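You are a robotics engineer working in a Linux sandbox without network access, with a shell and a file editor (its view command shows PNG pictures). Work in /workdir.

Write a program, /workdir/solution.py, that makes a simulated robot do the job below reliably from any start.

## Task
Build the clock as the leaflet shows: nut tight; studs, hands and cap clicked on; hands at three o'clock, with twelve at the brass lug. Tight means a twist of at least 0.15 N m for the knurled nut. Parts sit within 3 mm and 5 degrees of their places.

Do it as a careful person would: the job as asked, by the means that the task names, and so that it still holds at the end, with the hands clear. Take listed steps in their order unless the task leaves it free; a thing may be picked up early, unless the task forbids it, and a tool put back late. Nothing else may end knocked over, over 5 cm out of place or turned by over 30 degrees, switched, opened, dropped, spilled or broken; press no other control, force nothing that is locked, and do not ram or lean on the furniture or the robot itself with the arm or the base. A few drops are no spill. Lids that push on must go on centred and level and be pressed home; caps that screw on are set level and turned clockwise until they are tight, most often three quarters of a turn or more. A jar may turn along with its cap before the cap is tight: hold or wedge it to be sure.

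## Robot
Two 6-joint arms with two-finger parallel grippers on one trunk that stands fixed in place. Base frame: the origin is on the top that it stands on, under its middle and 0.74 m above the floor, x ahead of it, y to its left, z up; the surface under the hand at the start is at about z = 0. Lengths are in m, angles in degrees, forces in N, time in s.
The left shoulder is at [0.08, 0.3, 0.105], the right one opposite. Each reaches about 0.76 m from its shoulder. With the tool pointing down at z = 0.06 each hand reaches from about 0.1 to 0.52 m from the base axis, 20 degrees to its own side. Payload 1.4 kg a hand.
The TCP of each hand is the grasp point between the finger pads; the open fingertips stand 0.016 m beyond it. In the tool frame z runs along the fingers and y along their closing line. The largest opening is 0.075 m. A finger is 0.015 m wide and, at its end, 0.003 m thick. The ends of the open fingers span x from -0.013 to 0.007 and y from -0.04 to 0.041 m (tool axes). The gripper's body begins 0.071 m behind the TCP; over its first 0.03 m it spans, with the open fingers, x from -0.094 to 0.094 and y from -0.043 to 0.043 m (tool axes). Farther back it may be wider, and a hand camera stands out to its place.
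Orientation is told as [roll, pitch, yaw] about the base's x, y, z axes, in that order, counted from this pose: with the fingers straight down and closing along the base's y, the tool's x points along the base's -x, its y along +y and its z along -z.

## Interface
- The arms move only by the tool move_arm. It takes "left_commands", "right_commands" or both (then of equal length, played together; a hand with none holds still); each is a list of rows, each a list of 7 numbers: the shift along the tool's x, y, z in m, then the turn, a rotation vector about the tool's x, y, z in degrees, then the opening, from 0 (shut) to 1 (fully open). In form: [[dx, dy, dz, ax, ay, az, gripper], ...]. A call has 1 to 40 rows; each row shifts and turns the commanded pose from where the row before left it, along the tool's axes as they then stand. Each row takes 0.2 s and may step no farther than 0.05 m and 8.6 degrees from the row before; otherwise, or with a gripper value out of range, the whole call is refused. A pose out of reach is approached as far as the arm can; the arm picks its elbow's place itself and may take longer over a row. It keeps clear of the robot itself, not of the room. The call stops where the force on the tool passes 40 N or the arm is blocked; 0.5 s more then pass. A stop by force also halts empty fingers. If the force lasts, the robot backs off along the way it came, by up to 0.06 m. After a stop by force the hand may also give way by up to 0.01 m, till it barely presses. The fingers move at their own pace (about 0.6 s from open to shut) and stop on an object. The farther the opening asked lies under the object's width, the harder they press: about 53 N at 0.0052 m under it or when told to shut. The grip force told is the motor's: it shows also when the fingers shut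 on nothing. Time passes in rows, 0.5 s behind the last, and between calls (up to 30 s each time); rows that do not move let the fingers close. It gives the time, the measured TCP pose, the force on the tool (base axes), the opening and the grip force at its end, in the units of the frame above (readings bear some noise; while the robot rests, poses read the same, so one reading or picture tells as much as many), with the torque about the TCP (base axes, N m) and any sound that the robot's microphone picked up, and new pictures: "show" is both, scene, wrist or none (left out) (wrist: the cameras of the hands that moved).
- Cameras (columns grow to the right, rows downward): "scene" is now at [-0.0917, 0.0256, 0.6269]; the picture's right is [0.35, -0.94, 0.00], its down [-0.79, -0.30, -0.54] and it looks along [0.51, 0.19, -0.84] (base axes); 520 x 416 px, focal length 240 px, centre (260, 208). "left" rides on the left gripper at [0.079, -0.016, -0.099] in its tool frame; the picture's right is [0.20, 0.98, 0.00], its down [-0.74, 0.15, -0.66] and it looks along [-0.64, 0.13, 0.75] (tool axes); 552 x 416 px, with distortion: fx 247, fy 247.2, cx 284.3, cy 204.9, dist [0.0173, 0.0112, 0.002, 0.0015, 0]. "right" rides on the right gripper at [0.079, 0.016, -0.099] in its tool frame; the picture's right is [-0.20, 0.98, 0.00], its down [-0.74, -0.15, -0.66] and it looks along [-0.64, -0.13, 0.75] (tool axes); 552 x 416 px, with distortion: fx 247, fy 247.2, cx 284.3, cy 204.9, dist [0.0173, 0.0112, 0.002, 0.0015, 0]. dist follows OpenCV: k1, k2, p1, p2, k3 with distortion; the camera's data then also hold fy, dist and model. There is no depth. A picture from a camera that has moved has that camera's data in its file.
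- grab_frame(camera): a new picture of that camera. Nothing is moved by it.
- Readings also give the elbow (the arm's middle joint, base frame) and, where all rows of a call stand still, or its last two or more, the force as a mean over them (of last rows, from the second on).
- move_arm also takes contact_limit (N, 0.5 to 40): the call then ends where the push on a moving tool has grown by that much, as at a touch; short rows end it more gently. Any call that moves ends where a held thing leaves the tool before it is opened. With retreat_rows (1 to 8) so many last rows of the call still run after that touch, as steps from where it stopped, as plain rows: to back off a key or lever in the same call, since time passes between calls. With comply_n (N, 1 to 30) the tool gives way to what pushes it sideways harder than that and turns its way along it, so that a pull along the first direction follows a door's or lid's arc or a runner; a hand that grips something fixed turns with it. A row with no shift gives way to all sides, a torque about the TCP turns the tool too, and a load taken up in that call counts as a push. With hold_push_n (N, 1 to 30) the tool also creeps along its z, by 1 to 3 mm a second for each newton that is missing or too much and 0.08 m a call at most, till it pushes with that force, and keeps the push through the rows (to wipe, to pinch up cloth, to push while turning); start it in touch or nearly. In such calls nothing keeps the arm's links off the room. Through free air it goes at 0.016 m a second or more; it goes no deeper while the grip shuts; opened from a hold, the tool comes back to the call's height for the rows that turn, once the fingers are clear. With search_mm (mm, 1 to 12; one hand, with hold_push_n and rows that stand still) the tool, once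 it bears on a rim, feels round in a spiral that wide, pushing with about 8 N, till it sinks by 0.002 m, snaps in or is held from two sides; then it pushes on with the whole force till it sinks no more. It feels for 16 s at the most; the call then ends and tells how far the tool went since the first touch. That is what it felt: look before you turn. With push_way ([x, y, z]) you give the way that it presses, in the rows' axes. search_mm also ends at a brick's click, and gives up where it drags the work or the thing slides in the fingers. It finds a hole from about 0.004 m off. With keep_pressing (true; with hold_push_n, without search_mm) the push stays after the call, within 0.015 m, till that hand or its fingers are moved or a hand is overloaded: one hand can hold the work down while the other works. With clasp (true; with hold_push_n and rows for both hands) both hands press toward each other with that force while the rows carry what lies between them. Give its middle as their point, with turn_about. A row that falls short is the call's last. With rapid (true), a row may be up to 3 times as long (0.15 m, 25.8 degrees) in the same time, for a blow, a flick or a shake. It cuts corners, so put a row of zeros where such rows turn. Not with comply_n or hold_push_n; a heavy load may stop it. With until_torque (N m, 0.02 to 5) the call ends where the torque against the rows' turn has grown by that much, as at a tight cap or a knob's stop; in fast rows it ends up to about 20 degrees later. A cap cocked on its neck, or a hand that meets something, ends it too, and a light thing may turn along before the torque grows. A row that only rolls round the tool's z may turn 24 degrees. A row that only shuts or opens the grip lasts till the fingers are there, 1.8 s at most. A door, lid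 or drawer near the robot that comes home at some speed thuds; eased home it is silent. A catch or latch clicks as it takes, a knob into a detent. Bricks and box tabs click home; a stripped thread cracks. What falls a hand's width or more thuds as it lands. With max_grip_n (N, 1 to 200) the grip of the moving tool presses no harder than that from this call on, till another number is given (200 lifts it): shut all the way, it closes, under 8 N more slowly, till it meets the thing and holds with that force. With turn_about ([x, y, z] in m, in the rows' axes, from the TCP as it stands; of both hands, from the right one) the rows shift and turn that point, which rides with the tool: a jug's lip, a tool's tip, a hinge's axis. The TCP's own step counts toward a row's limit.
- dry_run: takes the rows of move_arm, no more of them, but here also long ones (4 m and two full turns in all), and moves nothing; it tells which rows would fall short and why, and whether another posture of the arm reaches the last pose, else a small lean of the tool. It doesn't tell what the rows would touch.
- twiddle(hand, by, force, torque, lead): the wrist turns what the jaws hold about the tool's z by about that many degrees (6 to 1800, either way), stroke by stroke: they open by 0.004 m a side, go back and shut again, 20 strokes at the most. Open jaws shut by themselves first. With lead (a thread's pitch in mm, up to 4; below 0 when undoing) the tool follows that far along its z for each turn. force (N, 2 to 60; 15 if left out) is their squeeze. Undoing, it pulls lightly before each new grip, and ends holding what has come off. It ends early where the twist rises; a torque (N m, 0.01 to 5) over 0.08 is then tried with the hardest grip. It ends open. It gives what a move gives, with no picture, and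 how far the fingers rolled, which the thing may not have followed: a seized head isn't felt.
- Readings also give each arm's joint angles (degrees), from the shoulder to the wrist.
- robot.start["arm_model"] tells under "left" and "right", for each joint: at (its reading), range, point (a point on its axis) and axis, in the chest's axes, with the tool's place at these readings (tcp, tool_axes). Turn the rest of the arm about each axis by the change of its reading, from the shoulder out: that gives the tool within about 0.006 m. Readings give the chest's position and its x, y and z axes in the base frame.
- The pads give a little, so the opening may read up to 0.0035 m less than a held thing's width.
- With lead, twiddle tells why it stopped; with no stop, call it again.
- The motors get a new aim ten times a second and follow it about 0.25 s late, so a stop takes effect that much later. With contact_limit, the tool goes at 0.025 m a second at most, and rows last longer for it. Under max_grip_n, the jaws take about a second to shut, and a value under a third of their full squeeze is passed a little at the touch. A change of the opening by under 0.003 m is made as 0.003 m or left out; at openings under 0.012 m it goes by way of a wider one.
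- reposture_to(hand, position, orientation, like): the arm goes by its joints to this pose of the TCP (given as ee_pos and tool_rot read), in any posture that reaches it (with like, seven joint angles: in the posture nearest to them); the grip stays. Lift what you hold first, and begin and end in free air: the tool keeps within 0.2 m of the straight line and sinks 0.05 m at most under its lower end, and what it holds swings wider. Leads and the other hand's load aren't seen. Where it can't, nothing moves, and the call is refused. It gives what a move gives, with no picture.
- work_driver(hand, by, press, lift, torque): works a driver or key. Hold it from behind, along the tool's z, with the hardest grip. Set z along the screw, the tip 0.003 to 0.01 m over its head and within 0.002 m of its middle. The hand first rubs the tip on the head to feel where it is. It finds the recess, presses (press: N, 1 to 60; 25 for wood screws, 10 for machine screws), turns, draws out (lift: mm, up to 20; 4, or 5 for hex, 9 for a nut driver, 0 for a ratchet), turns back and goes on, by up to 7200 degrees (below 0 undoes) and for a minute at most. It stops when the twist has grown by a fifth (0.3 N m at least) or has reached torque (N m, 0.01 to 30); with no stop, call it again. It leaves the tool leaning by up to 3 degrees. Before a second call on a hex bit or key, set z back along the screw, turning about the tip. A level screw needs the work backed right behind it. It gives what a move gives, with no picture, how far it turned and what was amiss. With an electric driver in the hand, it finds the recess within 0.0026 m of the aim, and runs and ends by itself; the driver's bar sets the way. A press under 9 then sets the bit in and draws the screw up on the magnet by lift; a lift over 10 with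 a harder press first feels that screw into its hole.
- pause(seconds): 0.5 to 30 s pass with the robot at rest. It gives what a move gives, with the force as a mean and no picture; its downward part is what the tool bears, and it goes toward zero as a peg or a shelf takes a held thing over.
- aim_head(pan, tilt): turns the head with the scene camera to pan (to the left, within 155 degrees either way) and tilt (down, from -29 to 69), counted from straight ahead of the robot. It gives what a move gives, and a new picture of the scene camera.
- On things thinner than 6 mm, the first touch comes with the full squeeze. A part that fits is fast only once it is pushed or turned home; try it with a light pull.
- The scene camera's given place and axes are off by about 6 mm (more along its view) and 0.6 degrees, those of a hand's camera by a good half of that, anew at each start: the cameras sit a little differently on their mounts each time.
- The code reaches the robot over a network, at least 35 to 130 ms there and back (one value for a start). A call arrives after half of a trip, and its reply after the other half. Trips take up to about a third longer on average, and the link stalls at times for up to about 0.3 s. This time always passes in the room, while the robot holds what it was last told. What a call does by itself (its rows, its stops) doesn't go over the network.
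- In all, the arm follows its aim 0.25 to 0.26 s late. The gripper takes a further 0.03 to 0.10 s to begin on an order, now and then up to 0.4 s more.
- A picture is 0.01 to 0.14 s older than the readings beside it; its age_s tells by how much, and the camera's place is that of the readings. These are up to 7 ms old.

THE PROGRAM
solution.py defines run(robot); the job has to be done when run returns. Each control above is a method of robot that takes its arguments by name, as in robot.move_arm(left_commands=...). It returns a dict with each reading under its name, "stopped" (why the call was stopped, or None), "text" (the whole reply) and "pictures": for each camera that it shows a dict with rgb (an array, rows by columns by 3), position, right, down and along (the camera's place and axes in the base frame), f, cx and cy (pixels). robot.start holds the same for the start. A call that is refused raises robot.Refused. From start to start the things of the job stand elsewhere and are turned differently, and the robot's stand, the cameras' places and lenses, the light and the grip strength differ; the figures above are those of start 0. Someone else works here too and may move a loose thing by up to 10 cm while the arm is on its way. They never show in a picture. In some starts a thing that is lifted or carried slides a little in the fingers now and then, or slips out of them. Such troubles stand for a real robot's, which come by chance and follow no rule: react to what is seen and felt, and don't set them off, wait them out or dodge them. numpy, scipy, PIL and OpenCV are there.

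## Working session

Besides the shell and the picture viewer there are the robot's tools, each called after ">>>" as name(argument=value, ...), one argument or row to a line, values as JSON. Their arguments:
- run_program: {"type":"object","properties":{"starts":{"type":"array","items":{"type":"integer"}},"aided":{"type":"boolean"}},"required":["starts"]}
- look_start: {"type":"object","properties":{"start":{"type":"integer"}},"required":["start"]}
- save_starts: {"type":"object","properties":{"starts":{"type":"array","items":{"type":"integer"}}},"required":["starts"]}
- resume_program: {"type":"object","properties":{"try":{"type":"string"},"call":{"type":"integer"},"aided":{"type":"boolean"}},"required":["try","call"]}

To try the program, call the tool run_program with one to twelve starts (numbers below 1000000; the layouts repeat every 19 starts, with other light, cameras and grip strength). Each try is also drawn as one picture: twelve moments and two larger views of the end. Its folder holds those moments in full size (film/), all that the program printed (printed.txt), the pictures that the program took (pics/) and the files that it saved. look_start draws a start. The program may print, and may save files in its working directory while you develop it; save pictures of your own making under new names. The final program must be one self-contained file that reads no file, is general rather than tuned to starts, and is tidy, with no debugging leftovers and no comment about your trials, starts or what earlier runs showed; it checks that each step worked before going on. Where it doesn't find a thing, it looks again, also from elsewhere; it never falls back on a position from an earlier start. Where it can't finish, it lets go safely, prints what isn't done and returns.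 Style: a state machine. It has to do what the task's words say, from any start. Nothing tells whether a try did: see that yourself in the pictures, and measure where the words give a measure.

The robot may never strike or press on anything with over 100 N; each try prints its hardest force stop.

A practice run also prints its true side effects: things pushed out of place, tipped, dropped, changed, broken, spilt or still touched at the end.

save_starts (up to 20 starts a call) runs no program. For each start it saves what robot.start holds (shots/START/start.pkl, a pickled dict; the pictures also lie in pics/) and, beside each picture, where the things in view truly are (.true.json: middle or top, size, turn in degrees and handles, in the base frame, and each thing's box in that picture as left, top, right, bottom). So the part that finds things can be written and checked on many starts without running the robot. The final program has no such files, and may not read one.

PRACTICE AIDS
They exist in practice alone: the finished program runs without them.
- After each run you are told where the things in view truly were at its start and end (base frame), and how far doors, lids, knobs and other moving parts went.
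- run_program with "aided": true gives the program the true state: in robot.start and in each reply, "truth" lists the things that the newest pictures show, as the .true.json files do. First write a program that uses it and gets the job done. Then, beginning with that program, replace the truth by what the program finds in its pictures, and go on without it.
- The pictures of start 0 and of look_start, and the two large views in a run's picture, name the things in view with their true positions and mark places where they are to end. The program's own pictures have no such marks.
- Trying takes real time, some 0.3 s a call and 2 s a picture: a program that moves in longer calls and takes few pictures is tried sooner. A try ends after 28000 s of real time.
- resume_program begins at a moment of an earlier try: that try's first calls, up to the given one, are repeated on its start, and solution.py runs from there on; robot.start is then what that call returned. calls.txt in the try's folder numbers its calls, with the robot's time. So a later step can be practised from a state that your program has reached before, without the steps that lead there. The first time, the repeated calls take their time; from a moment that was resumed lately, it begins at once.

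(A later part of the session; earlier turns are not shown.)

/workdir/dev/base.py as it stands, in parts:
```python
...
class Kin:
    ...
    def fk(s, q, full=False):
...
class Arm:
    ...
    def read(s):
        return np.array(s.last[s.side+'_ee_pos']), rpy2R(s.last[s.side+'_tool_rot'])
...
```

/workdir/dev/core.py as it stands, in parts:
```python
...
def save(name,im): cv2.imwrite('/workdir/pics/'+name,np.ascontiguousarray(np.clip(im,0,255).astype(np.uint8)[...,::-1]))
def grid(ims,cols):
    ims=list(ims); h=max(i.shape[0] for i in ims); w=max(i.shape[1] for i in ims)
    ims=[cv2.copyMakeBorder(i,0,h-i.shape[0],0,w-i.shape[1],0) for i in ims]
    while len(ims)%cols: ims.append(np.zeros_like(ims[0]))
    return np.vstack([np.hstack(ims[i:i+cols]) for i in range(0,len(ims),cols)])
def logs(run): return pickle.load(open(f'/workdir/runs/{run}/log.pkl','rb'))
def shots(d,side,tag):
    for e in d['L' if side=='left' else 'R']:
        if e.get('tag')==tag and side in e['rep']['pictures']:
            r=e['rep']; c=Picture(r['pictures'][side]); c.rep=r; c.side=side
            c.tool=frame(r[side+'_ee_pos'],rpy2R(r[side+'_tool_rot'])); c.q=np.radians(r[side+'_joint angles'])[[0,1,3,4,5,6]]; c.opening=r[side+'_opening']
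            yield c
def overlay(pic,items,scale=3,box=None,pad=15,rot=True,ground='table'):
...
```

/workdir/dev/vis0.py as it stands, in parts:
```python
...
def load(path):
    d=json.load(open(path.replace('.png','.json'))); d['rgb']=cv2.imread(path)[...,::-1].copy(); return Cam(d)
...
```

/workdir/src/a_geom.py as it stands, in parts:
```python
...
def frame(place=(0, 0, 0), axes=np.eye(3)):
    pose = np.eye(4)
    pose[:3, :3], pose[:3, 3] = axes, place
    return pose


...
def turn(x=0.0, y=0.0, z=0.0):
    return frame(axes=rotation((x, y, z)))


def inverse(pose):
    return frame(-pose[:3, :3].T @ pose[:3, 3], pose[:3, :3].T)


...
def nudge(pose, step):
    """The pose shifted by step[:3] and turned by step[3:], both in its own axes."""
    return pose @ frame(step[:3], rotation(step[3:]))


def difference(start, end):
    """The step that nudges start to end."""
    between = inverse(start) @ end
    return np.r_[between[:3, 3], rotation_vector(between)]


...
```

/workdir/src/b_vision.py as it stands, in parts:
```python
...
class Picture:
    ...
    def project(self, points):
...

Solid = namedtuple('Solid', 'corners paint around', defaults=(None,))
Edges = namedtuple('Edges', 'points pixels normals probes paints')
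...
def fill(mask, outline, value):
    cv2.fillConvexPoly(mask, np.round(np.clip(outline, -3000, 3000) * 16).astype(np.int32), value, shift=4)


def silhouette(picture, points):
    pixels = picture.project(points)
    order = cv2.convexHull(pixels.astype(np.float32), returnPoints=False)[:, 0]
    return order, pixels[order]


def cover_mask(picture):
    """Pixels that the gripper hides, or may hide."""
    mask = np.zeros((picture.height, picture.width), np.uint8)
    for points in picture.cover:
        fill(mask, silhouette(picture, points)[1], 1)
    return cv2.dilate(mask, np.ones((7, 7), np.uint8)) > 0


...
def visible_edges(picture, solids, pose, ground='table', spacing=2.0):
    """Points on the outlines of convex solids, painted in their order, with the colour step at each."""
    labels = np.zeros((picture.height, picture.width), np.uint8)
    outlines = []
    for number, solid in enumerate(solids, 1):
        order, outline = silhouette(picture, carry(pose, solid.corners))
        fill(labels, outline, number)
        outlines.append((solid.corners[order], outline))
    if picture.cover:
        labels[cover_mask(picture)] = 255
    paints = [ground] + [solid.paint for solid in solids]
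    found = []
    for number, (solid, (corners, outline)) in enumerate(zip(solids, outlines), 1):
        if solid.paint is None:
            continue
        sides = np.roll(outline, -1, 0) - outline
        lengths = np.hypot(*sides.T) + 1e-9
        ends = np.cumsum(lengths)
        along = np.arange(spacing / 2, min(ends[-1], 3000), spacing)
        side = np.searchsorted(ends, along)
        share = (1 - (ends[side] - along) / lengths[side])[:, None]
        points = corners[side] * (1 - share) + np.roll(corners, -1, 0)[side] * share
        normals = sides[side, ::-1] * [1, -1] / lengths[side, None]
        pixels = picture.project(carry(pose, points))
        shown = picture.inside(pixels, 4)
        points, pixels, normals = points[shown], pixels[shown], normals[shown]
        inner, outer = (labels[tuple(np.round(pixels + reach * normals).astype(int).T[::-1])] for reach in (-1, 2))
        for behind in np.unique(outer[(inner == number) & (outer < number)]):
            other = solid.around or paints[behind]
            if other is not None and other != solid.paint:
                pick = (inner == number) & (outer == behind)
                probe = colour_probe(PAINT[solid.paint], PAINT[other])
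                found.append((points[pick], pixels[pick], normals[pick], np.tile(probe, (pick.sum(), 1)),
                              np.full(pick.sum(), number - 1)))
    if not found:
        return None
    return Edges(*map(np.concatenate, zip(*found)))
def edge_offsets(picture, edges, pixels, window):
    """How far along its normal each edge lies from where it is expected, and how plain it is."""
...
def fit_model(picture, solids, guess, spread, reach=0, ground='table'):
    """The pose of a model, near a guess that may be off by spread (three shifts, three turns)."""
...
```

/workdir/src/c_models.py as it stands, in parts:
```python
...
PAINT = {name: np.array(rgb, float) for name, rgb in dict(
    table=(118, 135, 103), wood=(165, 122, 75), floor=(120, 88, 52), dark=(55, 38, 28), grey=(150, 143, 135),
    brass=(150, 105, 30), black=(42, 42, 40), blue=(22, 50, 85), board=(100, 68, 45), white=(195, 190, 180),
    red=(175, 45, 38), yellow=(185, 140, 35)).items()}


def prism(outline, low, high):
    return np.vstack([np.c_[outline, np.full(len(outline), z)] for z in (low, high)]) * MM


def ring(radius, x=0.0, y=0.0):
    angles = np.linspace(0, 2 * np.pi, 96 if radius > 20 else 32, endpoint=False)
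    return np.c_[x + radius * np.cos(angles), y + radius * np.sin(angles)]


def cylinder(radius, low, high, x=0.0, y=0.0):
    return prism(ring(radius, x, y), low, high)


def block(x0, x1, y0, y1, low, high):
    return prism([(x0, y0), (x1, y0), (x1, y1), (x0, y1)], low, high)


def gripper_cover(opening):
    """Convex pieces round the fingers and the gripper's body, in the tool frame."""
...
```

View /workdir/pics/a.png

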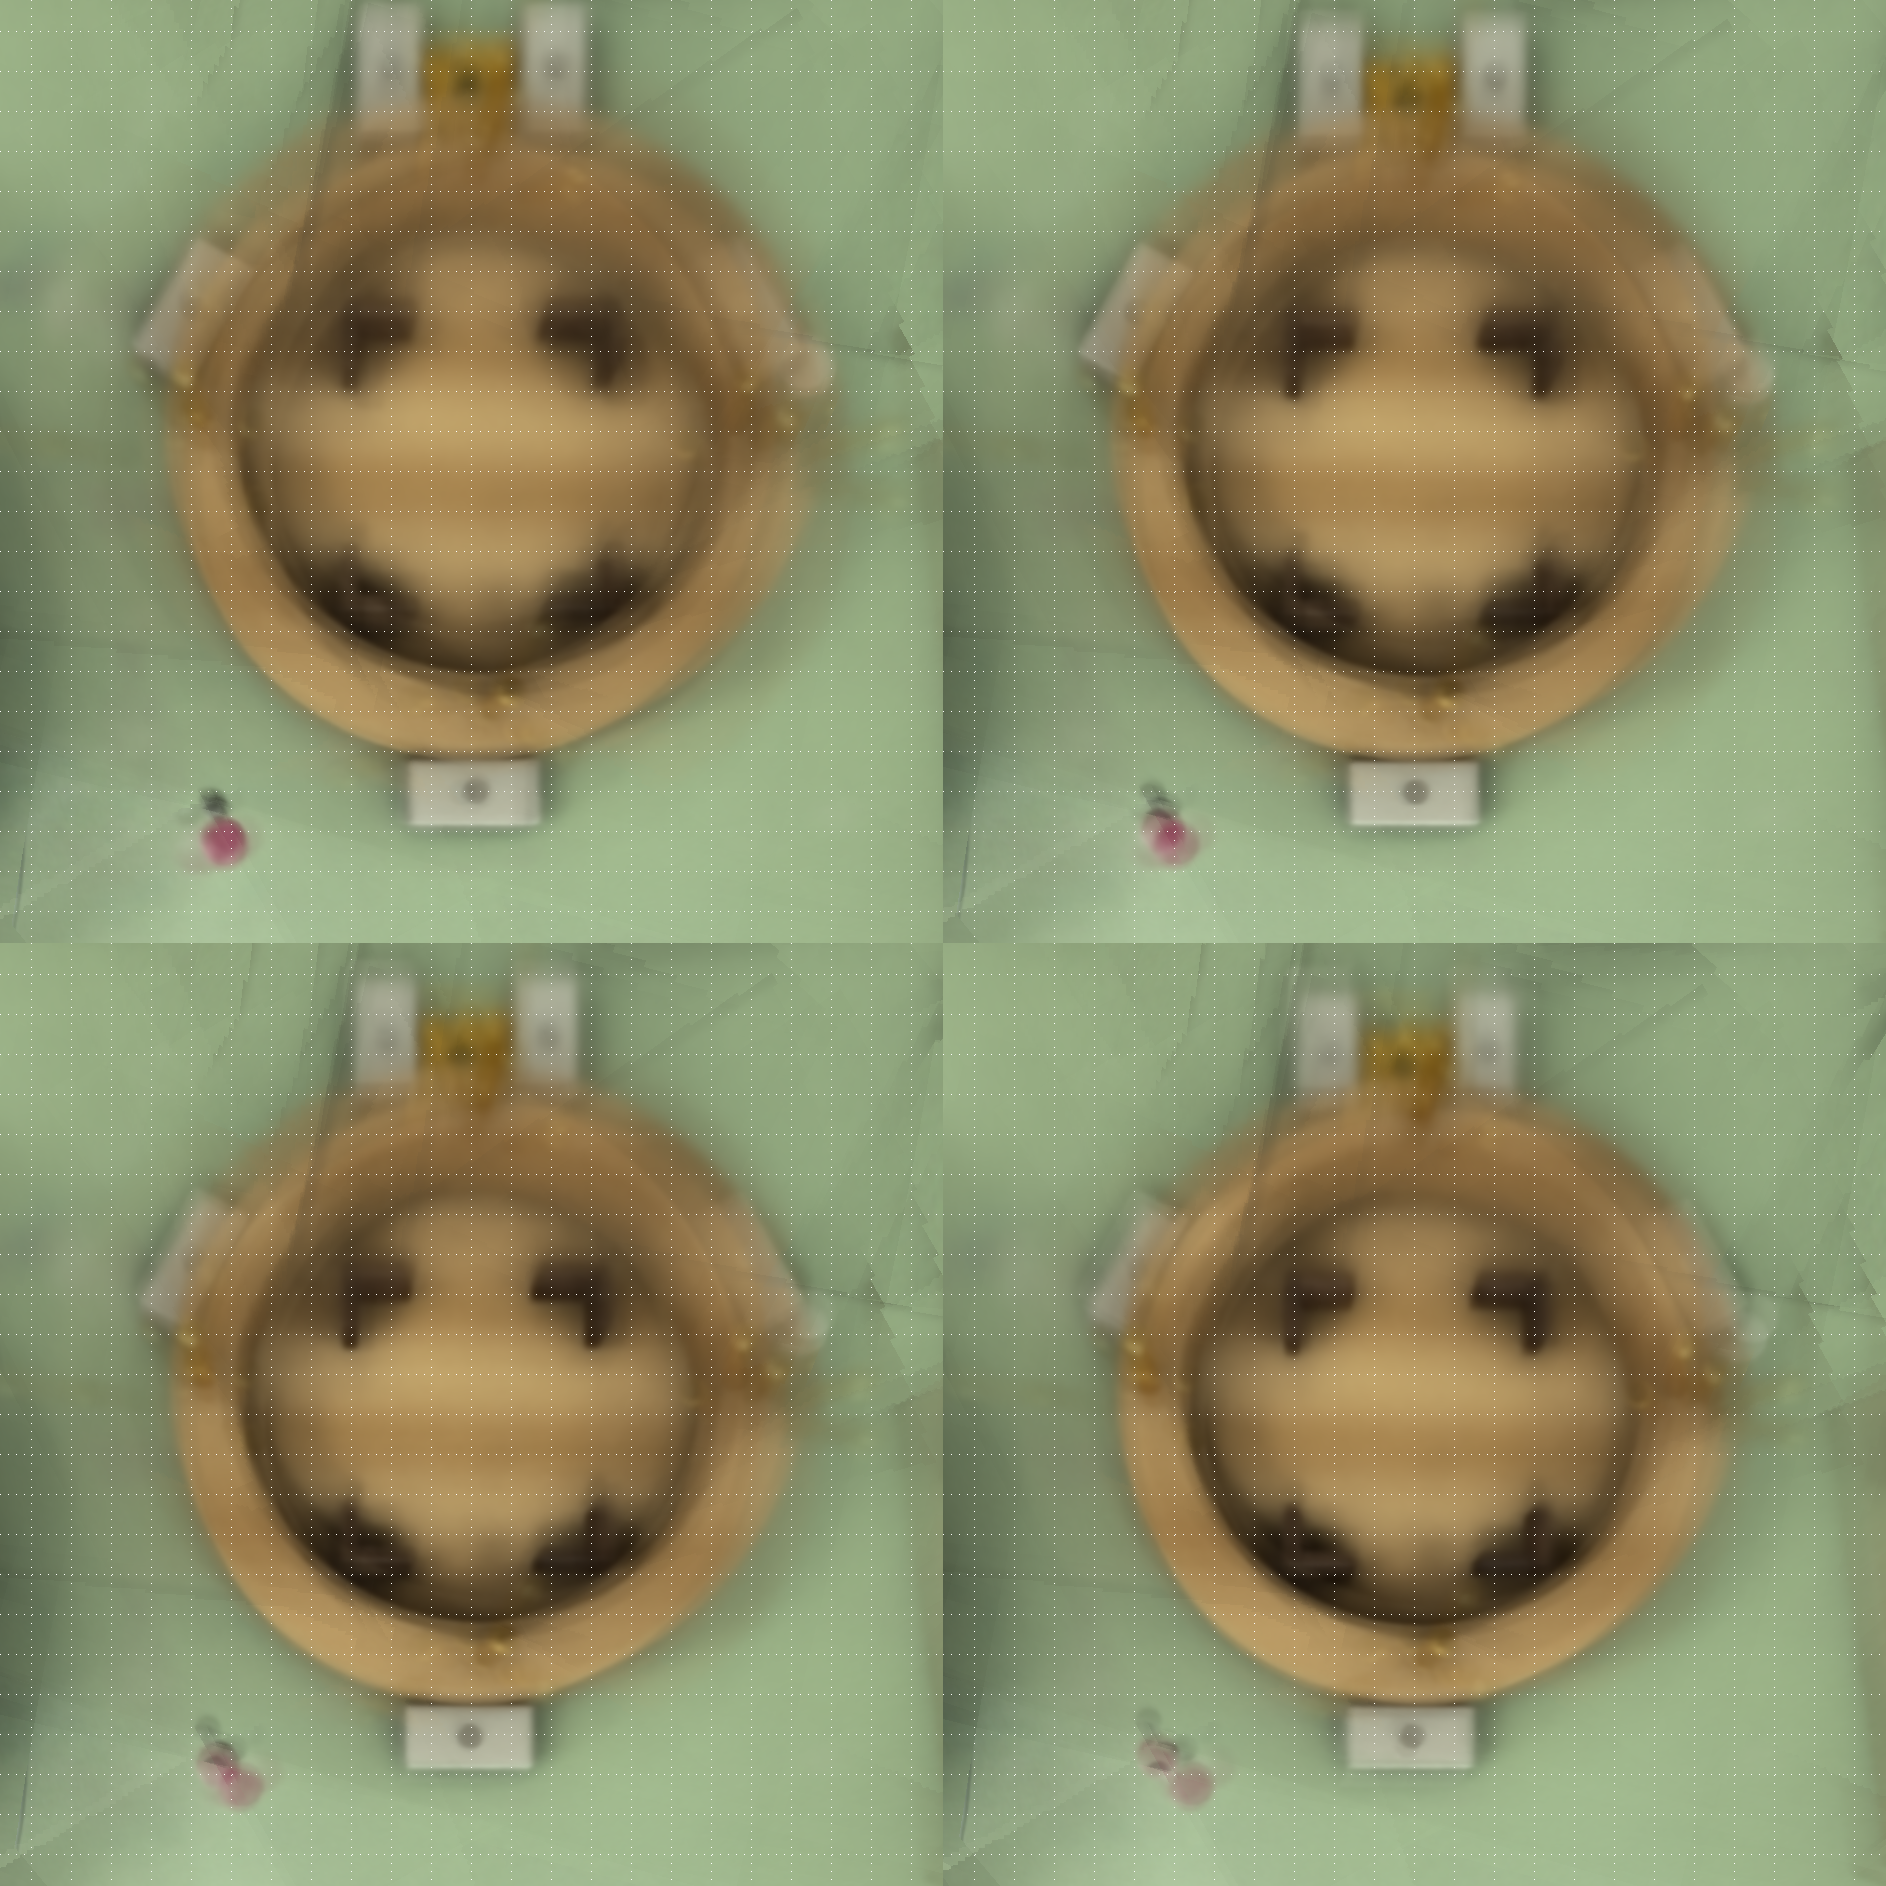

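```bash
cd /workdir; python - <<'EOF'
s=open('src/b_vision.py').read()
s=s.replace("Solid = namedtuple('Solid', 'corners paint around', defaults=(None,))","Solid = namedtuple('Solid', 'corners paint traced', defaults=(True,))")
s=s.replace("cv2.fillConvexPoly(mask, np.round(np.clip(outline, -3000, 3000) * 16).astype(np.int32), value, shift=4)","cv2.fillPoly(mask, [np.round(np.clip(outline, -3000, 3000) * 16).astype(np.int32)], value, shift=4)")
s=s.replace('''def silhouette(picture, points):
    pixels = picture.project(points)
    order = cv2.convexHull(pixels.astype(np.float32), returnPoints=False)[:, 0]
    return order, pixels[order]
''','''def silhouette(picture, points, flat=False):
    """The outline of a convex solid or of a flat polygon, as indices and as pixels."""
    pixels = picture.project(points)
    if flat:
        order = np.arange(len(pixels))[::1 if cv2.contourArea(pixels.astype(np.float32), True) > 0 else -1]
    else:
        order = cv2.convexHull(pixels.astype(np.float32), returnPoints=False)[:, 0]
    return order, pixels[order]
''')
s=s.replace("silhouette(picture, carry(pose, solid.corners))","silhouette(picture, carry(pose, solid.corners), np.ptp(solid.corners[:, 2]) == 0)")
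s=s.replace("        if solid.paint is None:\n","        if not solid.traced:\n")
s=s.replace("other = solid.around or paints[behind]","other = paints[behind]")
open('src/b_vision.py','w').write(s)
s=open('src/c_models.py').read()
s=s.replace('''def prism(outline, low, high):
    return np.vstack([np.c_[outline, np.full(len(outline), z)] for z in (low, high)]) * MM
''','''def sheet(outline, z):
    return np.c_[outline, np.full(len(outline), z)] * MM


def prism(outline, low, high):
    return np.vstack([sheet(outline, low), sheet(outline, high)])
''')
s=s.replace('''def block(x0, x1, y0, y1, low, high):
    return prism([(x0, y0), (x1, y0), (x1, y1), (x0, y1)], low, high)
''','''def band(outer, inner):
    return np.vstack([ring(outer), [(outer, 0), (inner, 0)], ring(inner)[::-1]])


def oblong(x0, x1, y0, y1):
    return np.array([(x0, y0), (x1, y0), (x1, y1), (x0, y1)], float)


def block(x0, x1, y0, y1, low, high):
    return prism(oblong(x0, x1, y0, y1), low, high)
''')
s=s.replace("red=(175, 45, 38),","side=(115, 98, 58), red=(175, 45, 38),")
open('src/c_models.py','w').write(s)
EOF
cat >> dev/core.py <<'EOF'
def carry(pose, points): return np.asarray(points, float)[...,:3] @ pose[:3, :3].T + pose[:3, 3]
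def calib(model,P,free,views,spread,iters=4,window=1.5,ground='table',verbose=True):
    "views: list of [pic,pose,(prior pose)]; model(P,pic)->solids"
    P=dict(P); spread=np.asarray(spread,float)
    for it in range(iters):
        H=np.eye(len(free))*0.02; g=np.zeros(len(free)); Q=[]
        for v in views:
            p=v[0]; S=model(P,p)
            f=fit_model(p,S,v[2] if len(v)>2 else v[1],spread,ground=ground); v[1]=f.pose; Q.append(f.quality)
            D=[model({**P,k:P[k]+0.01},p) for k in free]
            S2=[s._replace(corners=np.hstack([s.corners]+[(d[i].corners-s.corners)/0.01 for d in D])) for i,s in enumerate(S)]
            e=visible_edges(p,S2,f.pose,ground)
            if e is None: continue
            o,pl=edge_offsets(p,e,e.pixels,window); X=e.points[:,:3]
            J=[(p.project(carry(nudge(f.pose,0.01*u*spread),X))-e.pixels)/0.01 for u in np.eye(6)]
            J+=[(p.project(carry(f.pose,X+0.01*e.points[:,3+3*k:6+3*k]))-e.pixels)/0.01 for k in range(len(free))]
            J=np.einsum('nk,jnk->nj',e.normals,np.array(J)); w=pl**2/(1+(o/(0.6*window))**2)**2
            A=J.T*w@J; b=J.T@(w*o); A[:6,:6]+=np.eye(6)
            if len(v)>2: b[:6]-=difference(v[2],f.pose)/spread
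            K=A[6:,:6]@np.linalg.inv(A[:6,:6]); H+=A[6:,6:]-K@A[:6,6:]; g+=b[6:]-K@b[:6]
        dx=np.linalg.solve(H,g)
        for k,x in zip(free,dx): P[k]+=float(np.clip(x*1.3,-1.5,1.5))
        if verbose and (it==iters-1 or it==0): print('q',np.mean(Q).round(3),np.min(Q).round(2),{k:round(P[k],2) for k in free})
    return P
def paints(views,model,names=None):
    acc={}
    for v in views:
        p=v[0]; S=model(p); lab=np.zeros((p.height,p.width),np.uint8)
        for n,s in enumerate(S,1): fill(lab,silhouette(p,carry(v[1],s.corners),np.ptp(s.corners[:,2])==0)[1],n)
        if p.cover: lab[cover_mask(p)]=255
        for n,s in enumerate(S,1):
            m=cv2.erode((lab==n).astype(np.uint8),np.ones((3,3)))>0
            if m.sum()>3: acc.setdefault(s.paint,[]).append(np.median(p.rgb[m],0))
    for k,a in acc.items(): print(k,np.percentile(a,[10,50,90],axis=0).round().astype(int).tolist())
RUN5=['005_start0','005_start7','005_start1','005_start3','005_start9','005_start13']
EOF
cat > dev/t2.py <<'EOF'
from core import *
def model(P,p=None):
    globals().update(P); S=[]
    S.append(Solid(sheet(oblong(70,lx,-ly,ly),lz),'brass'))
    for s in (-1,1): S.append(Solid(sheet(oblong(bx0,bx1,s*by0,s*by1),cz),'grey'))
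    for a in (60,180,300): S.append(Solid(carry(turn(z=a*DEG),sheet(oblong(c0,c1,-cw,cw),cz)),'grey'))
    S+=[Solid(cylinder(R,0,h),'side',False),Solid(sheet(ring(60),h),'floor',False)]
    for sx in (-1,1):
        for sy in (-1,1):
            S.append(Solid(block(sx*gx0,sx*gx1,sy*gyl,sy*gy1,fz,gz),'dark'))
            S.append(Solid(block(sx*gxl,sx*gx1,sy*gy0,sy*gy1,fz,gz),'dark'))
    S.append(Solid(sheet(band(R,r),h),'wood'))
    for x,y in ((pr,0),(-pr,0),(0,pr),(0,-pr)): S.append(Solid(np.vstack([cylinder(pd,h,ph-1,x,y),sheet(ring(pd-1,x,y),ph)]),'brass'))
    return S
P=dict(R=72,r=55.5,h=26,pr=64,pd=2.5,ph=41,lx=112,ly=11,lz=2,bx0=82,bx1=114,by0=12.5,by1=28.5,cz=8,c0=72.5,c1=88.5,cw=16,gx0=32.7,gx1=35.7,gy0=28.7,gy1=31.7,gxl=20,gyl=16,fz=6,gz=13)
if __name__=='__main__':
  views=[]
  for run in RUN5:
    d=logs(run); T={t['name']:t for t in d['start']['truth']}
    c=np.array(T['clock case']['centre'])-[0.02,0,0]; c[2]=0
    for k,p in enumerate(shots(d,'left','case')):
        p.cover=[carry(p.tool,x) for x in gripper_cover(p.opening)]
        f=max((fit_model(p,model(P),frame(c)@turn(z=a*DEG),[.01,.01,.01,.03,.03,.03],reach=35) for a in (-5,0,5)),key=lambda f:f.quality)
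        p._slopes=None; p.run=run; p.c=c; views.append([p,f.pose])
  P=calib(model,P,[k for k in P if k not in('R','ph')],views,[.005]*3+[.03]*3,8)
  paints(views,lambda p:model(P))
  pickle.dump((P,[(p.run,p.c,p.q,p.tool,p.pose,v) for p,v in views]),open('case.pkl','wb'))
  save('a.png',grid([overlay(p,[(model(P),v)],2.5) for p,v in [views[i] for i in (1,3,5,14,28,40)]],3))
EOF
cd dev; time python t2.py
```

```text
q 0.601 0.52 {'r': 56.04, 'h': 25.72, 'pr': 63.92, 'pd': 2.6, 'lx': 112.29, 'ly': 12.16, 'lz': 1.52, 'bx0': 82.75, 'bx1': 114.89, 'by0': 12.77, 'by1': 28.53, 'cz': 7.5, 'c0': 72.69, 'c1': 88.58, 'cw': 15.97, 'gx0': 32.83, 'gx1': 35.88, 'gy0': 28.7, 'gy1': 31.85, 'gxl': 20.21, 'gyl': 16.1, 'fz': 5.63, 'gz': 12.19}
q 0.782 0.72 {'r': 56.75, 'h': 25.48, 'pr': 63.98, 'pd': 2.8, 'lx': 112.38, 'ly': 12.79, 'lz': 1.89, 'bx0': 84.38, 'bx1': 116.02, 'by0': 12.83, 'by1': 28.72, 'cz': 7.03, 'c0': 73.14, 'c1': 88.9, 'cw': 15.92, 'gx0': 32.74, 'gx1': 36.27, 'gy0': 28.44, 'gy1': 32.38, 'gxl': 20.54, 'gyl': 16.73, 'fz': 5.13, 'gz': 9.77}
brass [[89, 58, 11], [98, 69, 21], [107, 83, 29]]
grey [[100, 100, 86], [122, 124, 108], [140, 140, 123]]
side [[87, 78, 51], [118, 104, 70], [134, 121, 84]]
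floor [[96, 77, 49], [104, 84, 52], [108, 88, 55]]
dark [[35, 25, 14], [47, 36, 24], [59, 46, 32]]
wood [[126, 103, 66], [132, 109, 69], [139, 115, 74]]
real	0m58.377s
user	0m58.024s
sys	0m0.315s
```

View /workdir/pics/a.png

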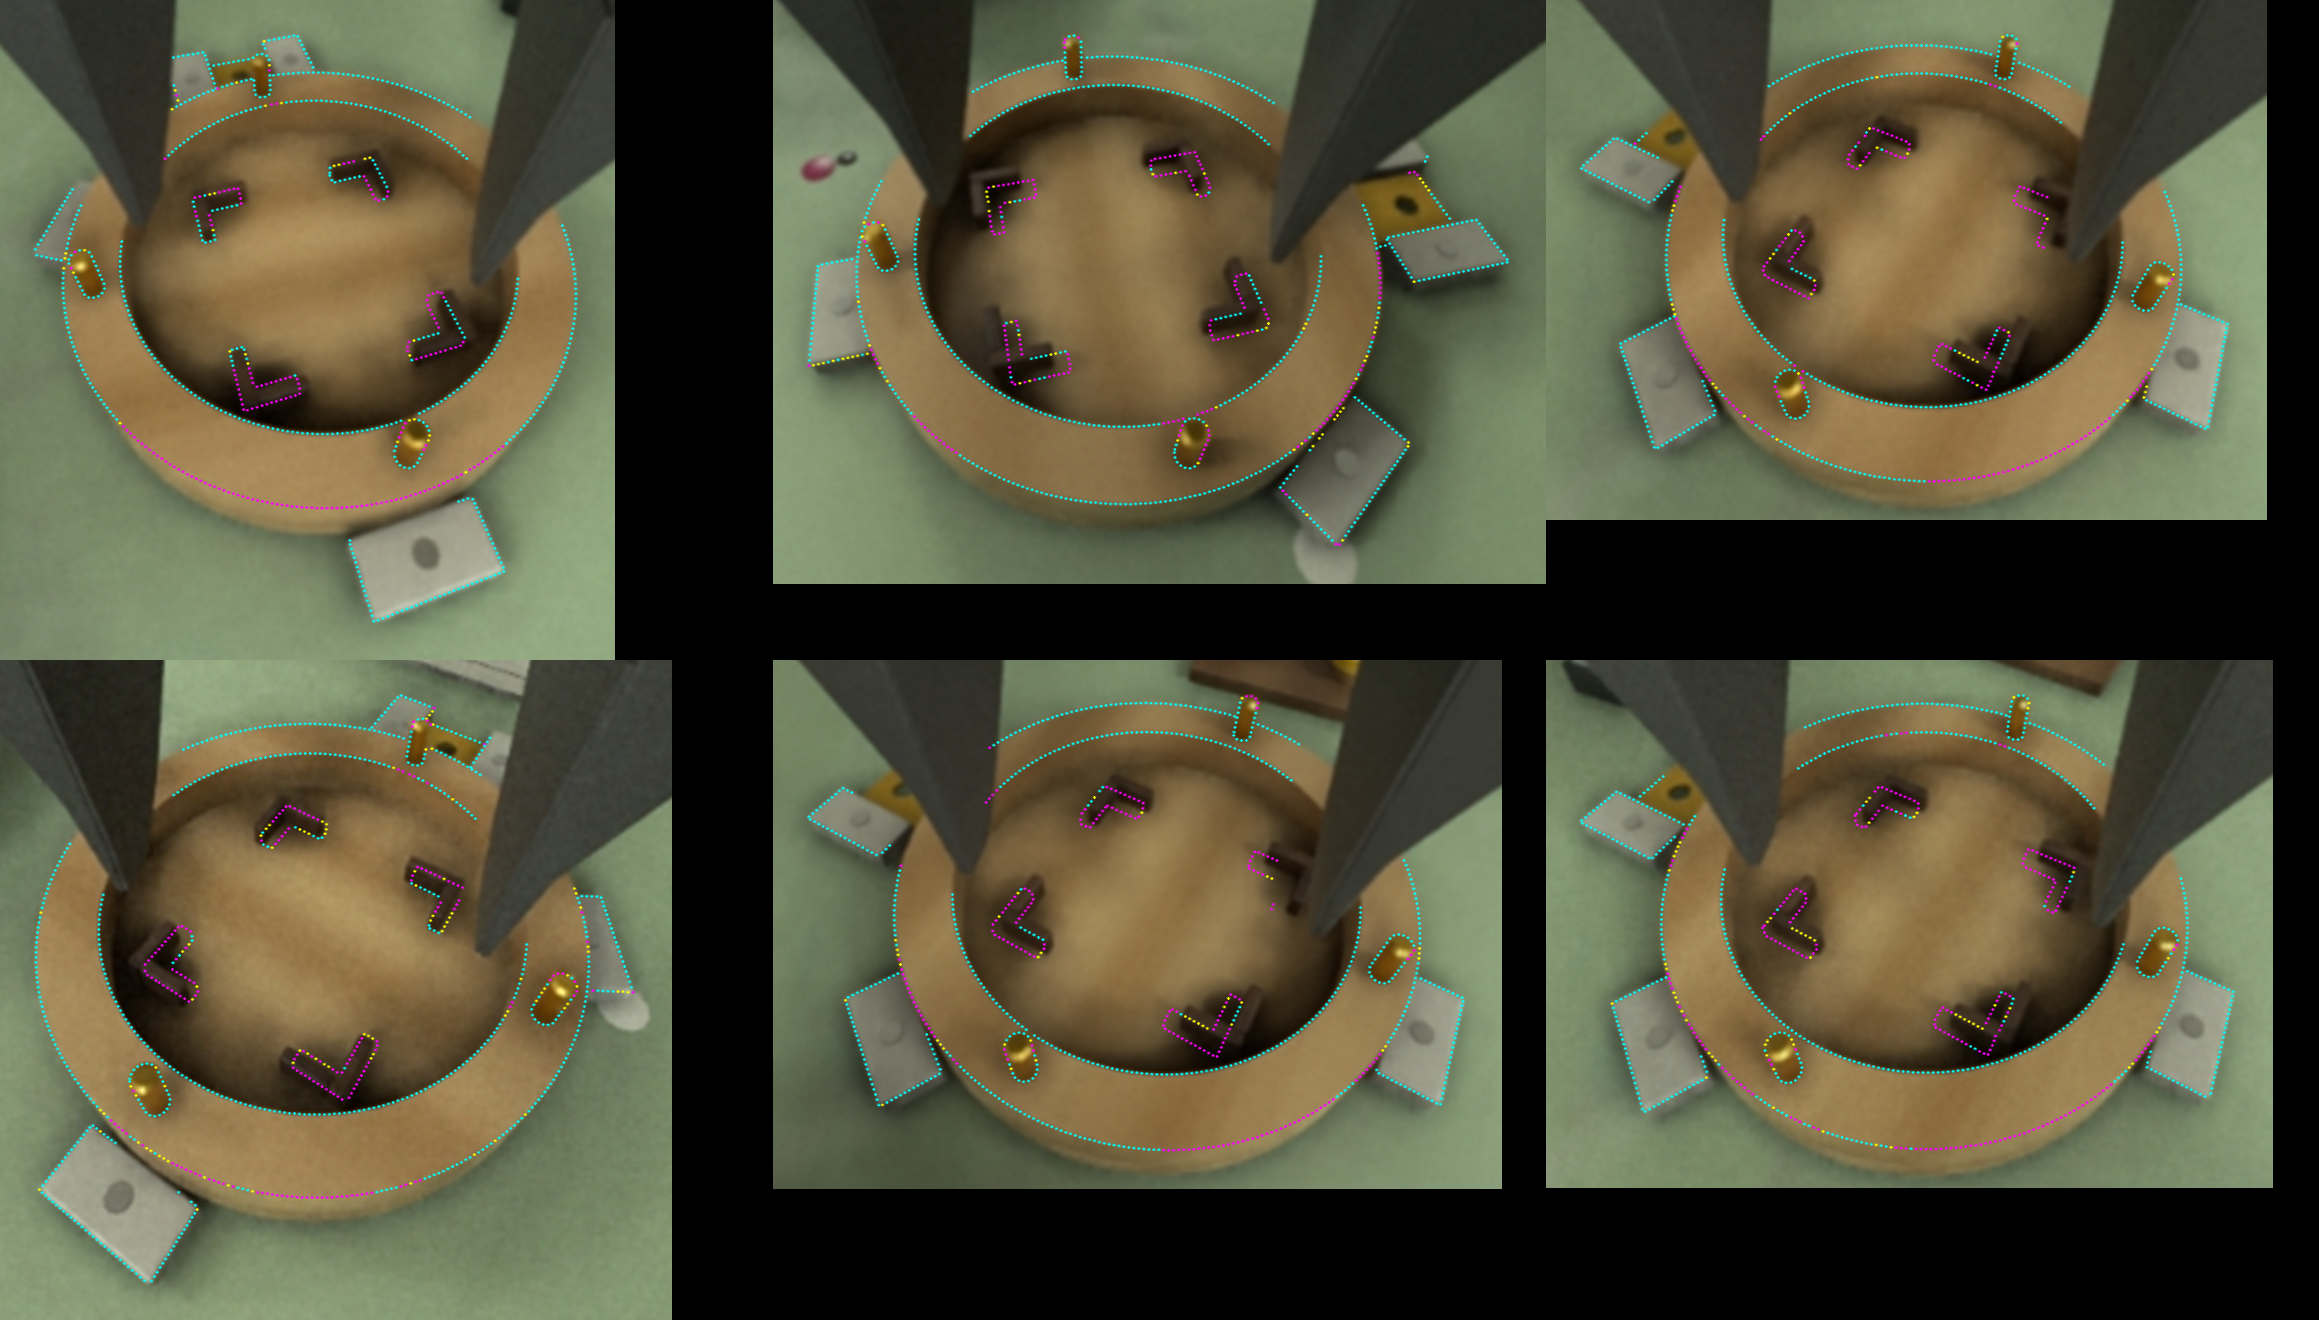

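```bash
cd /workdir; python - <<'EOF'
s=open('src/c_models.py').read()
s=s.replace("wood=(165, 122, 75), floor=(120, 88, 52), dark=(55, 38, 28), grey=(150, 143, 135),","wood=(132, 109, 69), floor=(100, 80, 50), dark=(47, 36, 24), grey=(124, 124, 110),")
s=s.replace("brass=(150, 105, 30)","brass=(112, 82, 24)").replace("side=(115, 98, 58)","side=(104, 93, 60)")
open('src/c_models.py','w').write(s)
s=open('dev/t2.py').read()
s=s.replace("block(sx*gx0,sx*gx1,sy*gyl,sy*gy1,fz,gz)","block(ox+sx*gx0,ox+sx*gx1,sy*gyl,sy*gy1,fz,gz)").replace("block(sx*gxl,sx*gx1,","block(ox+sx*gxl,ox+sx*gx1,")
s=s.replace("P=dict(R=72,r=55.5,h=26,pr=64,pd=2.5,ph=41,lx=112,ly=11,lz=2,bx0=82,bx1=114,by0=12.5,by1=28.5,cz=8,c0=72.5,c1=88.5,cw=16,","P=dict(ox=-4,R=72,r=56.8,h=26,pr=64,pd=2.8,ph=41,lx=112,ly=12,lz=2,bx0=84,bx1=116,by0=12.8,by1=28.7,cz=7.5,c0=73,c1=89,cw=16,")
s=s.replace("fz=6,gz=13","fz=7,gz=14").replace("[.005]*3+[.03]*3,8)","[.005]*3+[.03]*3,10,2.0)")
open('dev/t2.py','w').write(s)
EOF
cd dev; time python t2.py; python -c "
import cv2; a=cv2.imread('../pics/a.png'); cv2.imwrite('../pics/a.png',a[:660])"
```

```text
q 0.76 0.69 {'ox': -3.9, 'r': 56.72, 'h': 25.56, 'pr': 63.96, 'pd': 2.8, 'lx': 112.29, 'ly': 12.76, 'lz': 2.01, 'bx0': 84.28, 'bx1': 116.04, 'by0': 12.76, 'by1': 28.79, 'cz': 7.09, 'c0': 73.06, 'c1': 88.91, 'cw': 16.01, 'gx0': 32.82, 'gx1': 35.83, 'gy0': 28.71, 'gy1': 31.82, 'gxl': 20.45, 'gyl': 15.41, 'fz': 8.5, 'gz': 13.44}
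q 0.8 0.73 {'ox': -3.99, 'r': 56.72, 'h': 25.47, 'pr': 63.95, 'pd': 2.8, 'lx': 112.07, 'ly': 13.14, 'lz': 2.13, 'bx0': 84.25, 'bx1': 116.01, 'by0': 12.77, 'by1': 28.78, 'cz': 7.02, 'c0': 73.04, 'c1': 88.89, 'cw': 16.01, 'gx0': 32.65, 'gx1': 36.15, 'gy0': 28.64, 'gy1': 32.23, 'gxl': 20.79, 'gyl': 15.19, 'fz': 10.16, 'gz': 13.09}
brass [[89, 58, 11], [98, 69, 21], [107, 82, 29]]
grey [[100, 100, 86], [122, 124, 108], [140, 140, 123]]
side [[87, 78, 51], [118, 104, 70], [134, 121, 82]]
floor [[96, 77, 49], [104, 84, 53], [108, 88, 55]]
dark [[29, 20, 11], [42, 30, 19], [54, 42, 30]]
wood [[126, 102, 66], [132, 109, 69], [139, 115, 74]]
real	1m13.814s
user	1m10.891s
sys	0m0.301s
```

View /workdir/pics/a.png

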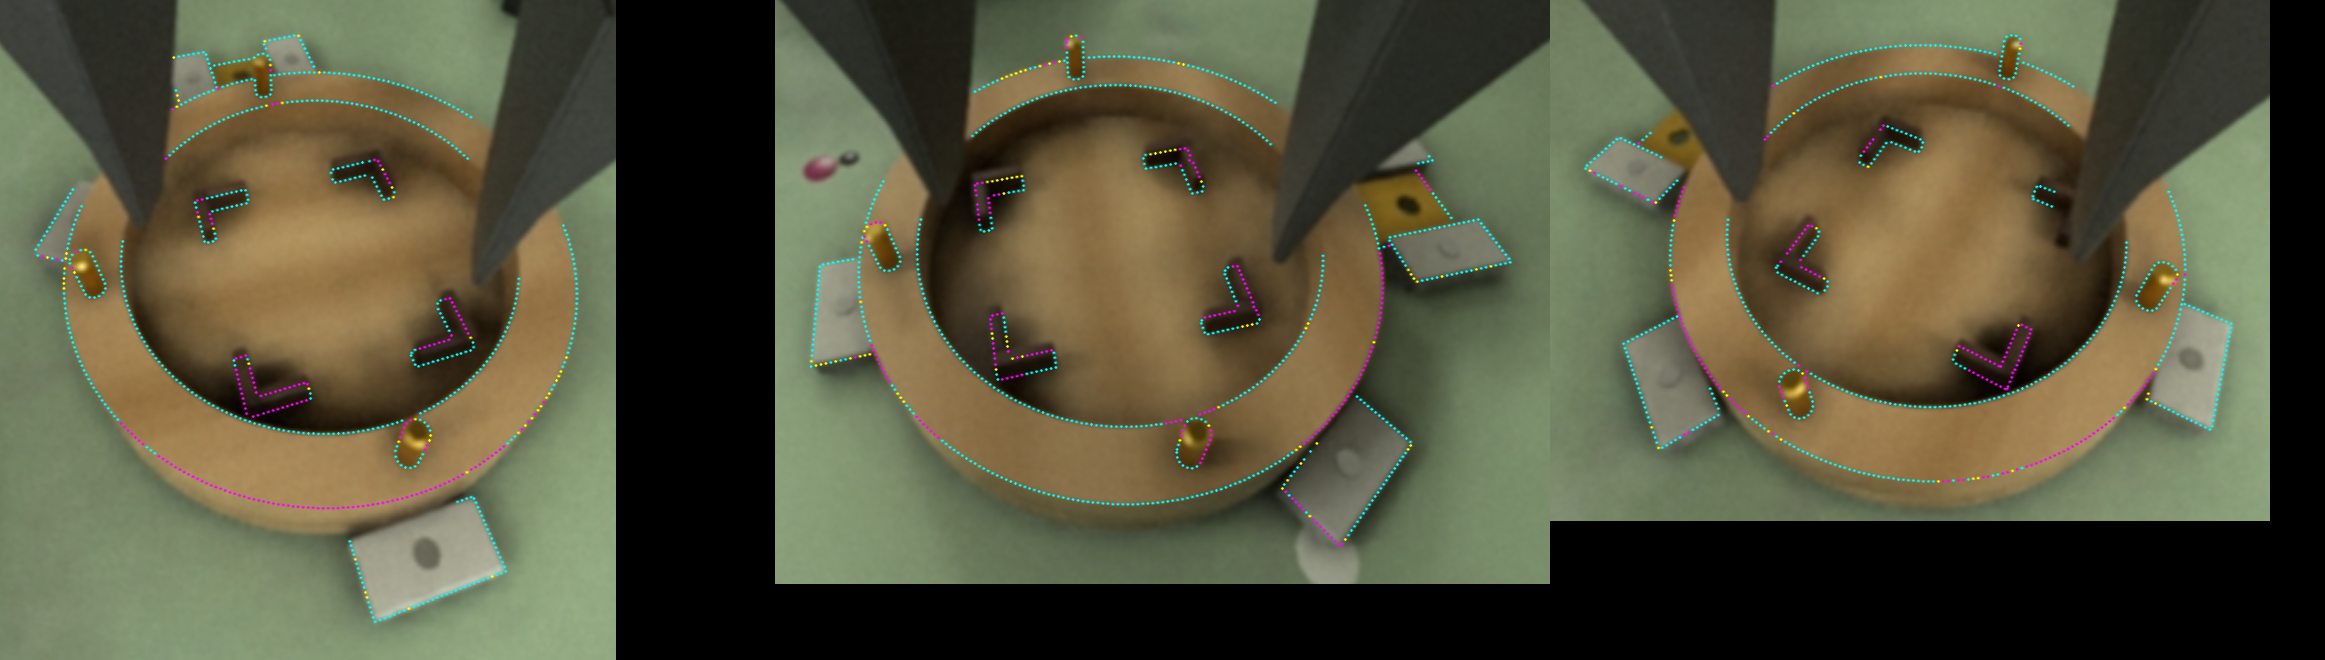

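```bash
cd /workdir/dev; cat > t3.py <<'EOF'
from core import *
P,V=pickle.load(open('case.pkl','rb'))
for run in RUN5:
    st=logs(run)['start']; K=OldKin(st,'left'); vs=[v for v in V if v[0]==run]
    c=vs[0][1]
    def res(x,mode):
        out=[]
        for _,_,q,tool,cam,pose in vs:
            mount=inverse(tool)@cam
            p,R,Pj,A=K.fk(q,True)
            com=p+R@[-0.044,0,-0.10]
            tau=np.array([A[i]@np.cross(com-Pj[i],[0,0,-1.]) for i in range(6)])
            dq=x[:6]*DEG
            if mode>=1: dq=dq+x[12:18]*tau*DEG/0.3
            if mode>=2: dq=dq+x[18:24]*np.tanh(tau/0.01)*DEG
            T=frame(*K.fk(q+dq))@inverse(frame(p,R))@tool
            camt=nudge(T@mount,x[6:12]*[MM,MM,MM,DEG,DEG,DEG])
            case=camt@inverse(cam)@pose
            out.append(difference(frame(c+np.r_[x[24:27]]*MM)@turn(z=x[27]*DEG),case)/[MM,MM,MM,DEG,DEG,DEG])
        return np.array(out)
    sig=np.r_[[3]*6,4,4,4,.4,.4,.4,[1]*6,[.5]*6,1,1,1,.3]
    for mode in (0,1,2):
        s=least_squares(lambda x:np.r_[(res(x,mode)/[.4,.4,.4,.2,.2,.2]).ravel(),x/sig],np.zeros(28))
        r=res(s.x,mode); print(run,mode,'rms',r.std(0).round(2),'dq',s.x[:6].round(1),'mount',s.x[6:12].round(1),'sag',s.x[12:18].round(1),s.x[18:24].round(1) if mode==2 else '',s.x[24:].round(1))
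        if run==RUN5[1] and mode==1: print(r.round(2))
EOF
python t3.py
```

```text
005_start0 0 rms [0.51 0.5  0.32 0.1  0.14 0.14] dq [-0.2 -0.2  0.7 -0.5  0.4  1.1] mount [ 1.7  1.4 -6.4 -0.3  0.  -0.1] sag [-0.  0.  0. -0.  0. -0.]  [-0.6 -0.   0.9  0.2]
005_start0 1 rms [0.38 0.43 0.26 0.09 0.1  0.14] dq [-0.2 -0.2  0.4 -0.3  0.4  1.1] mount [ 1.7  0.1 -4.9 -0.3  0.  -0.1] sag [-0.   0.1 -0.   1.8  0.3  0. ]  [-0.3 -0.2 -0.   0.1]
005_start0 2 rms [0.33 0.43 0.22 0.08 0.09 0.14] dq [-0.2 -0.4  0.7 -0.2  0.4  1.1] mount [ 1.7 -0.3 -4.4 -0.2  0.  -0.1] sag [-0.   0.1 -0.4  0.7  0.1  0. ] [ 0.  -0.   0.   0.2  0.1  0. ] [-0.6  0.1 -0.3  0.1]
005_start7 0 rms [0.53 0.33 0.49 0.13 0.09 0.12] dq [-0.2 -0.5  1.4 -1.8 -0.4  5.4] mount [-0.5  1.5  2.6 -0.  -0.1 -0.2] sag [ 0. -0.  0. -0. -0.  0.]  [ 1.7 -2.3 -0.2  0.1]
005_start7 1 rms [0.48 0.32 0.28 0.14 0.09 0.12] dq [-0.2 -2.   2.4 -1.7 -0.4  5.3] mount [-0.6  1.2  3.  -0.1 -0.1 -0.2] sag [ 0.   1.  -0.8  1.7  0.4  0. ]  [ 0.8 -1.   0.2  0.1]
[[ 0.74  0.09 -0.04  0.11  0.06  0.11]
 [-0.42 -0.5  -0.08  0.07 -0.03 -0.09]
 [ 0.56  0.49 -0.19  0.01 -0.07  0.09]
 [ 0.29 -0.13 -0.07 -0.03  0.05  0.18]
 [-0.96 -0.52  0.02 -0.02  0.09 -0.16]
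 [ 0.07 -0.21 -0.02 -0.1   0.06 -0.06]
 [ 0.24 -0.12  0.26 -0.16 -0.11 -0.11]
 [ 0.37  0.45  0.04 -0.01  0.13  0.1 ]
 [-0.07  0.07 -0.3  -0.25 -0.06  0.09]
 [-0.54  0.29  0.73  0.29  0.02 -0.19]
 [-0.16 -0.07 -0.33 -0.08  0.2   0.08]]
005_start7 2 rms [0.47 0.33 0.22 0.11 0.08 0.12] dq [-0.3 -1.9  2.6 -1.6 -0.4  5. ] mount [-0.7  0.5  3.7 -0.1 -0.1 -0.2] sag [-0.   0.9 -1.2  0.7  0.1  0. ] [ 0.  -0.1  0.1  0.3  0.1  0. ] [ 0.8 -0.6 -0.  -0.1]
005_start1 0 rms [0.67 0.58 0.25 0.12 0.13 0.14] dq [-0.8  0.   0.5  0.4 -0.2  1.8] mount [ 4.   1.7 -1.   0.4  0.1 -0. ] sag [ 0. -0.  0.  0. -0.  0.]  [-2.2  0.6  0.7  0.3]
005_start1 1 rms [0.48 0.56 0.23 0.13 0.08 0.14] dq [-0.8  0.3 -0.3  0.8 -0.2  1.7] mount [ 4.   0.3  0.6  0.4  0.1 -0. ] sag [ 0.  -0.1  0.3  1.6 -0.  -0. ]  [-1.2  0.1 -0.1  0.2]
005_start1 2 rms [0.44 0.56 0.21 0.13 0.07 0.14] dq [-0.8  0.3 -0.1  0.8 -0.2  1.7] mount [ 4.   0.1  0.7  0.4  0.1 -0. ] sag [-0.  -0.1  0.   0.5  0.1  0. ] [ 0.   0.  -0.   0.2  0.   0. ] [-1.3  0.1 -0.2  0.2]
005_start3 0 rms [0.46 0.41 0.25 0.12 0.09 0.14] dq [-0.4 -0.   0.5 -0.5 -0.8  1.7] mount [-0.4  2.  -2.7  0.2 -0.1 -0.1] sag [ 0.  0. -0. -0. -0.  0.]  [ 0.1 -0.7  0.2  0.2]
005_start3 1 rms [0.41 0.4  0.2  0.11 0.08 0.14] dq [-0.5 -0.4  0.7 -0.3 -0.8  1.7] mount [-0.5  1.4 -2.   0.2 -0.1 -0.1] sag [ 0.   0.3 -0.3  1.2  0.6 -0. ]  [-0.1 -0.5  0.1  0.2]
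005_start3 2 rms [0.37 0.41 0.18 0.08 0.07 0.14] dq [-0.5 -0.5  0.9 -0.2 -0.9  1.6] mount [-0.5  0.7 -1.2  0.2 -0.1 -0.1] sag [ 0.   0.3 -0.6  0.4  0.1 -0. ] [ 0.  -0.   0.   0.2  0.1 -0. ] [-0.3 -0.2 -0.2  0.2]
005_start9 0 rms [0.7  0.57 0.33 0.07 0.14 0.17] dq [-0.1 -0.2  0.8 -0.5  0.2 -1.1] mount [1.4 5.3 3.8 0.1 0.3 0.2] sag [-0. -0.  0.  0.  0. -0.]  [-1.6  1.1  0.2 -0.1]
005_start9 1 rms [0.52 0.49 0.28 0.08 0.09 0.17] dq [-0.1 -0.1  0.4 -0.2  0.2 -1.1] mount [1.4 4.1 5.1 0.1 0.3 0.2] sag [ 0.   0.  -0.1  1.9 -0.6  0. ]  [-1.   0.7 -0.4 -0.1]
005_start9 2 rms [0.48 0.49 0.27 0.1  0.11 0.17] dq [-0.1  0.   0.8 -0.3  0.2 -1.1] mount [1.4 4.4 4.7 0.1 0.3 0.2] sag [-0.  -0.1 -0.4  0.7  0.1  0. ] [-0.   0.   0.   0.2 -0.1  0. ] [-1.   0.7 -0.3 -0.1]
005_start13 0 rms [0.39 0.46 1.13 0.15 0.14 0.16] dq [ 1.5 -0.9  1.3 -5.3  1.3  2.9] mount [ 3.8  2.5  0.5 -0.2  0.  -0.2] sag [ 0.  0. -0.  0. -0.  0.]  [13.1 -5.9 -0.8 -0.5]
005_start13 1 rms [0.37 0.52 0.38 0.21 0.27 0.16] dq [ 1.5 -6.2  5.1 -5.3  1.3  2.9] mount [ 3.8  2.9  0.7 -0.2  0.  -0.2] sag [ 0.   3.3 -2.5  3.3  2.3 -0. ]  [ 6.5 -2.3  1.4 -0.5]
005_start13 2 rms [0.37 0.5  0.38 0.21 0.21 0.16] dq [ 1.6 -6.7  5.2 -4.8  1.3  3. ] mount [ 3.8  0.9  3.  -0.2  0.  -0.2] sag [ 0.   3.6 -2.9  2.5  0.1 -0. ] [-0.  -0.2  0.1  0.3  0.5 -0. ] [ 5.7 -1.8  0.6 -0.5]
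```

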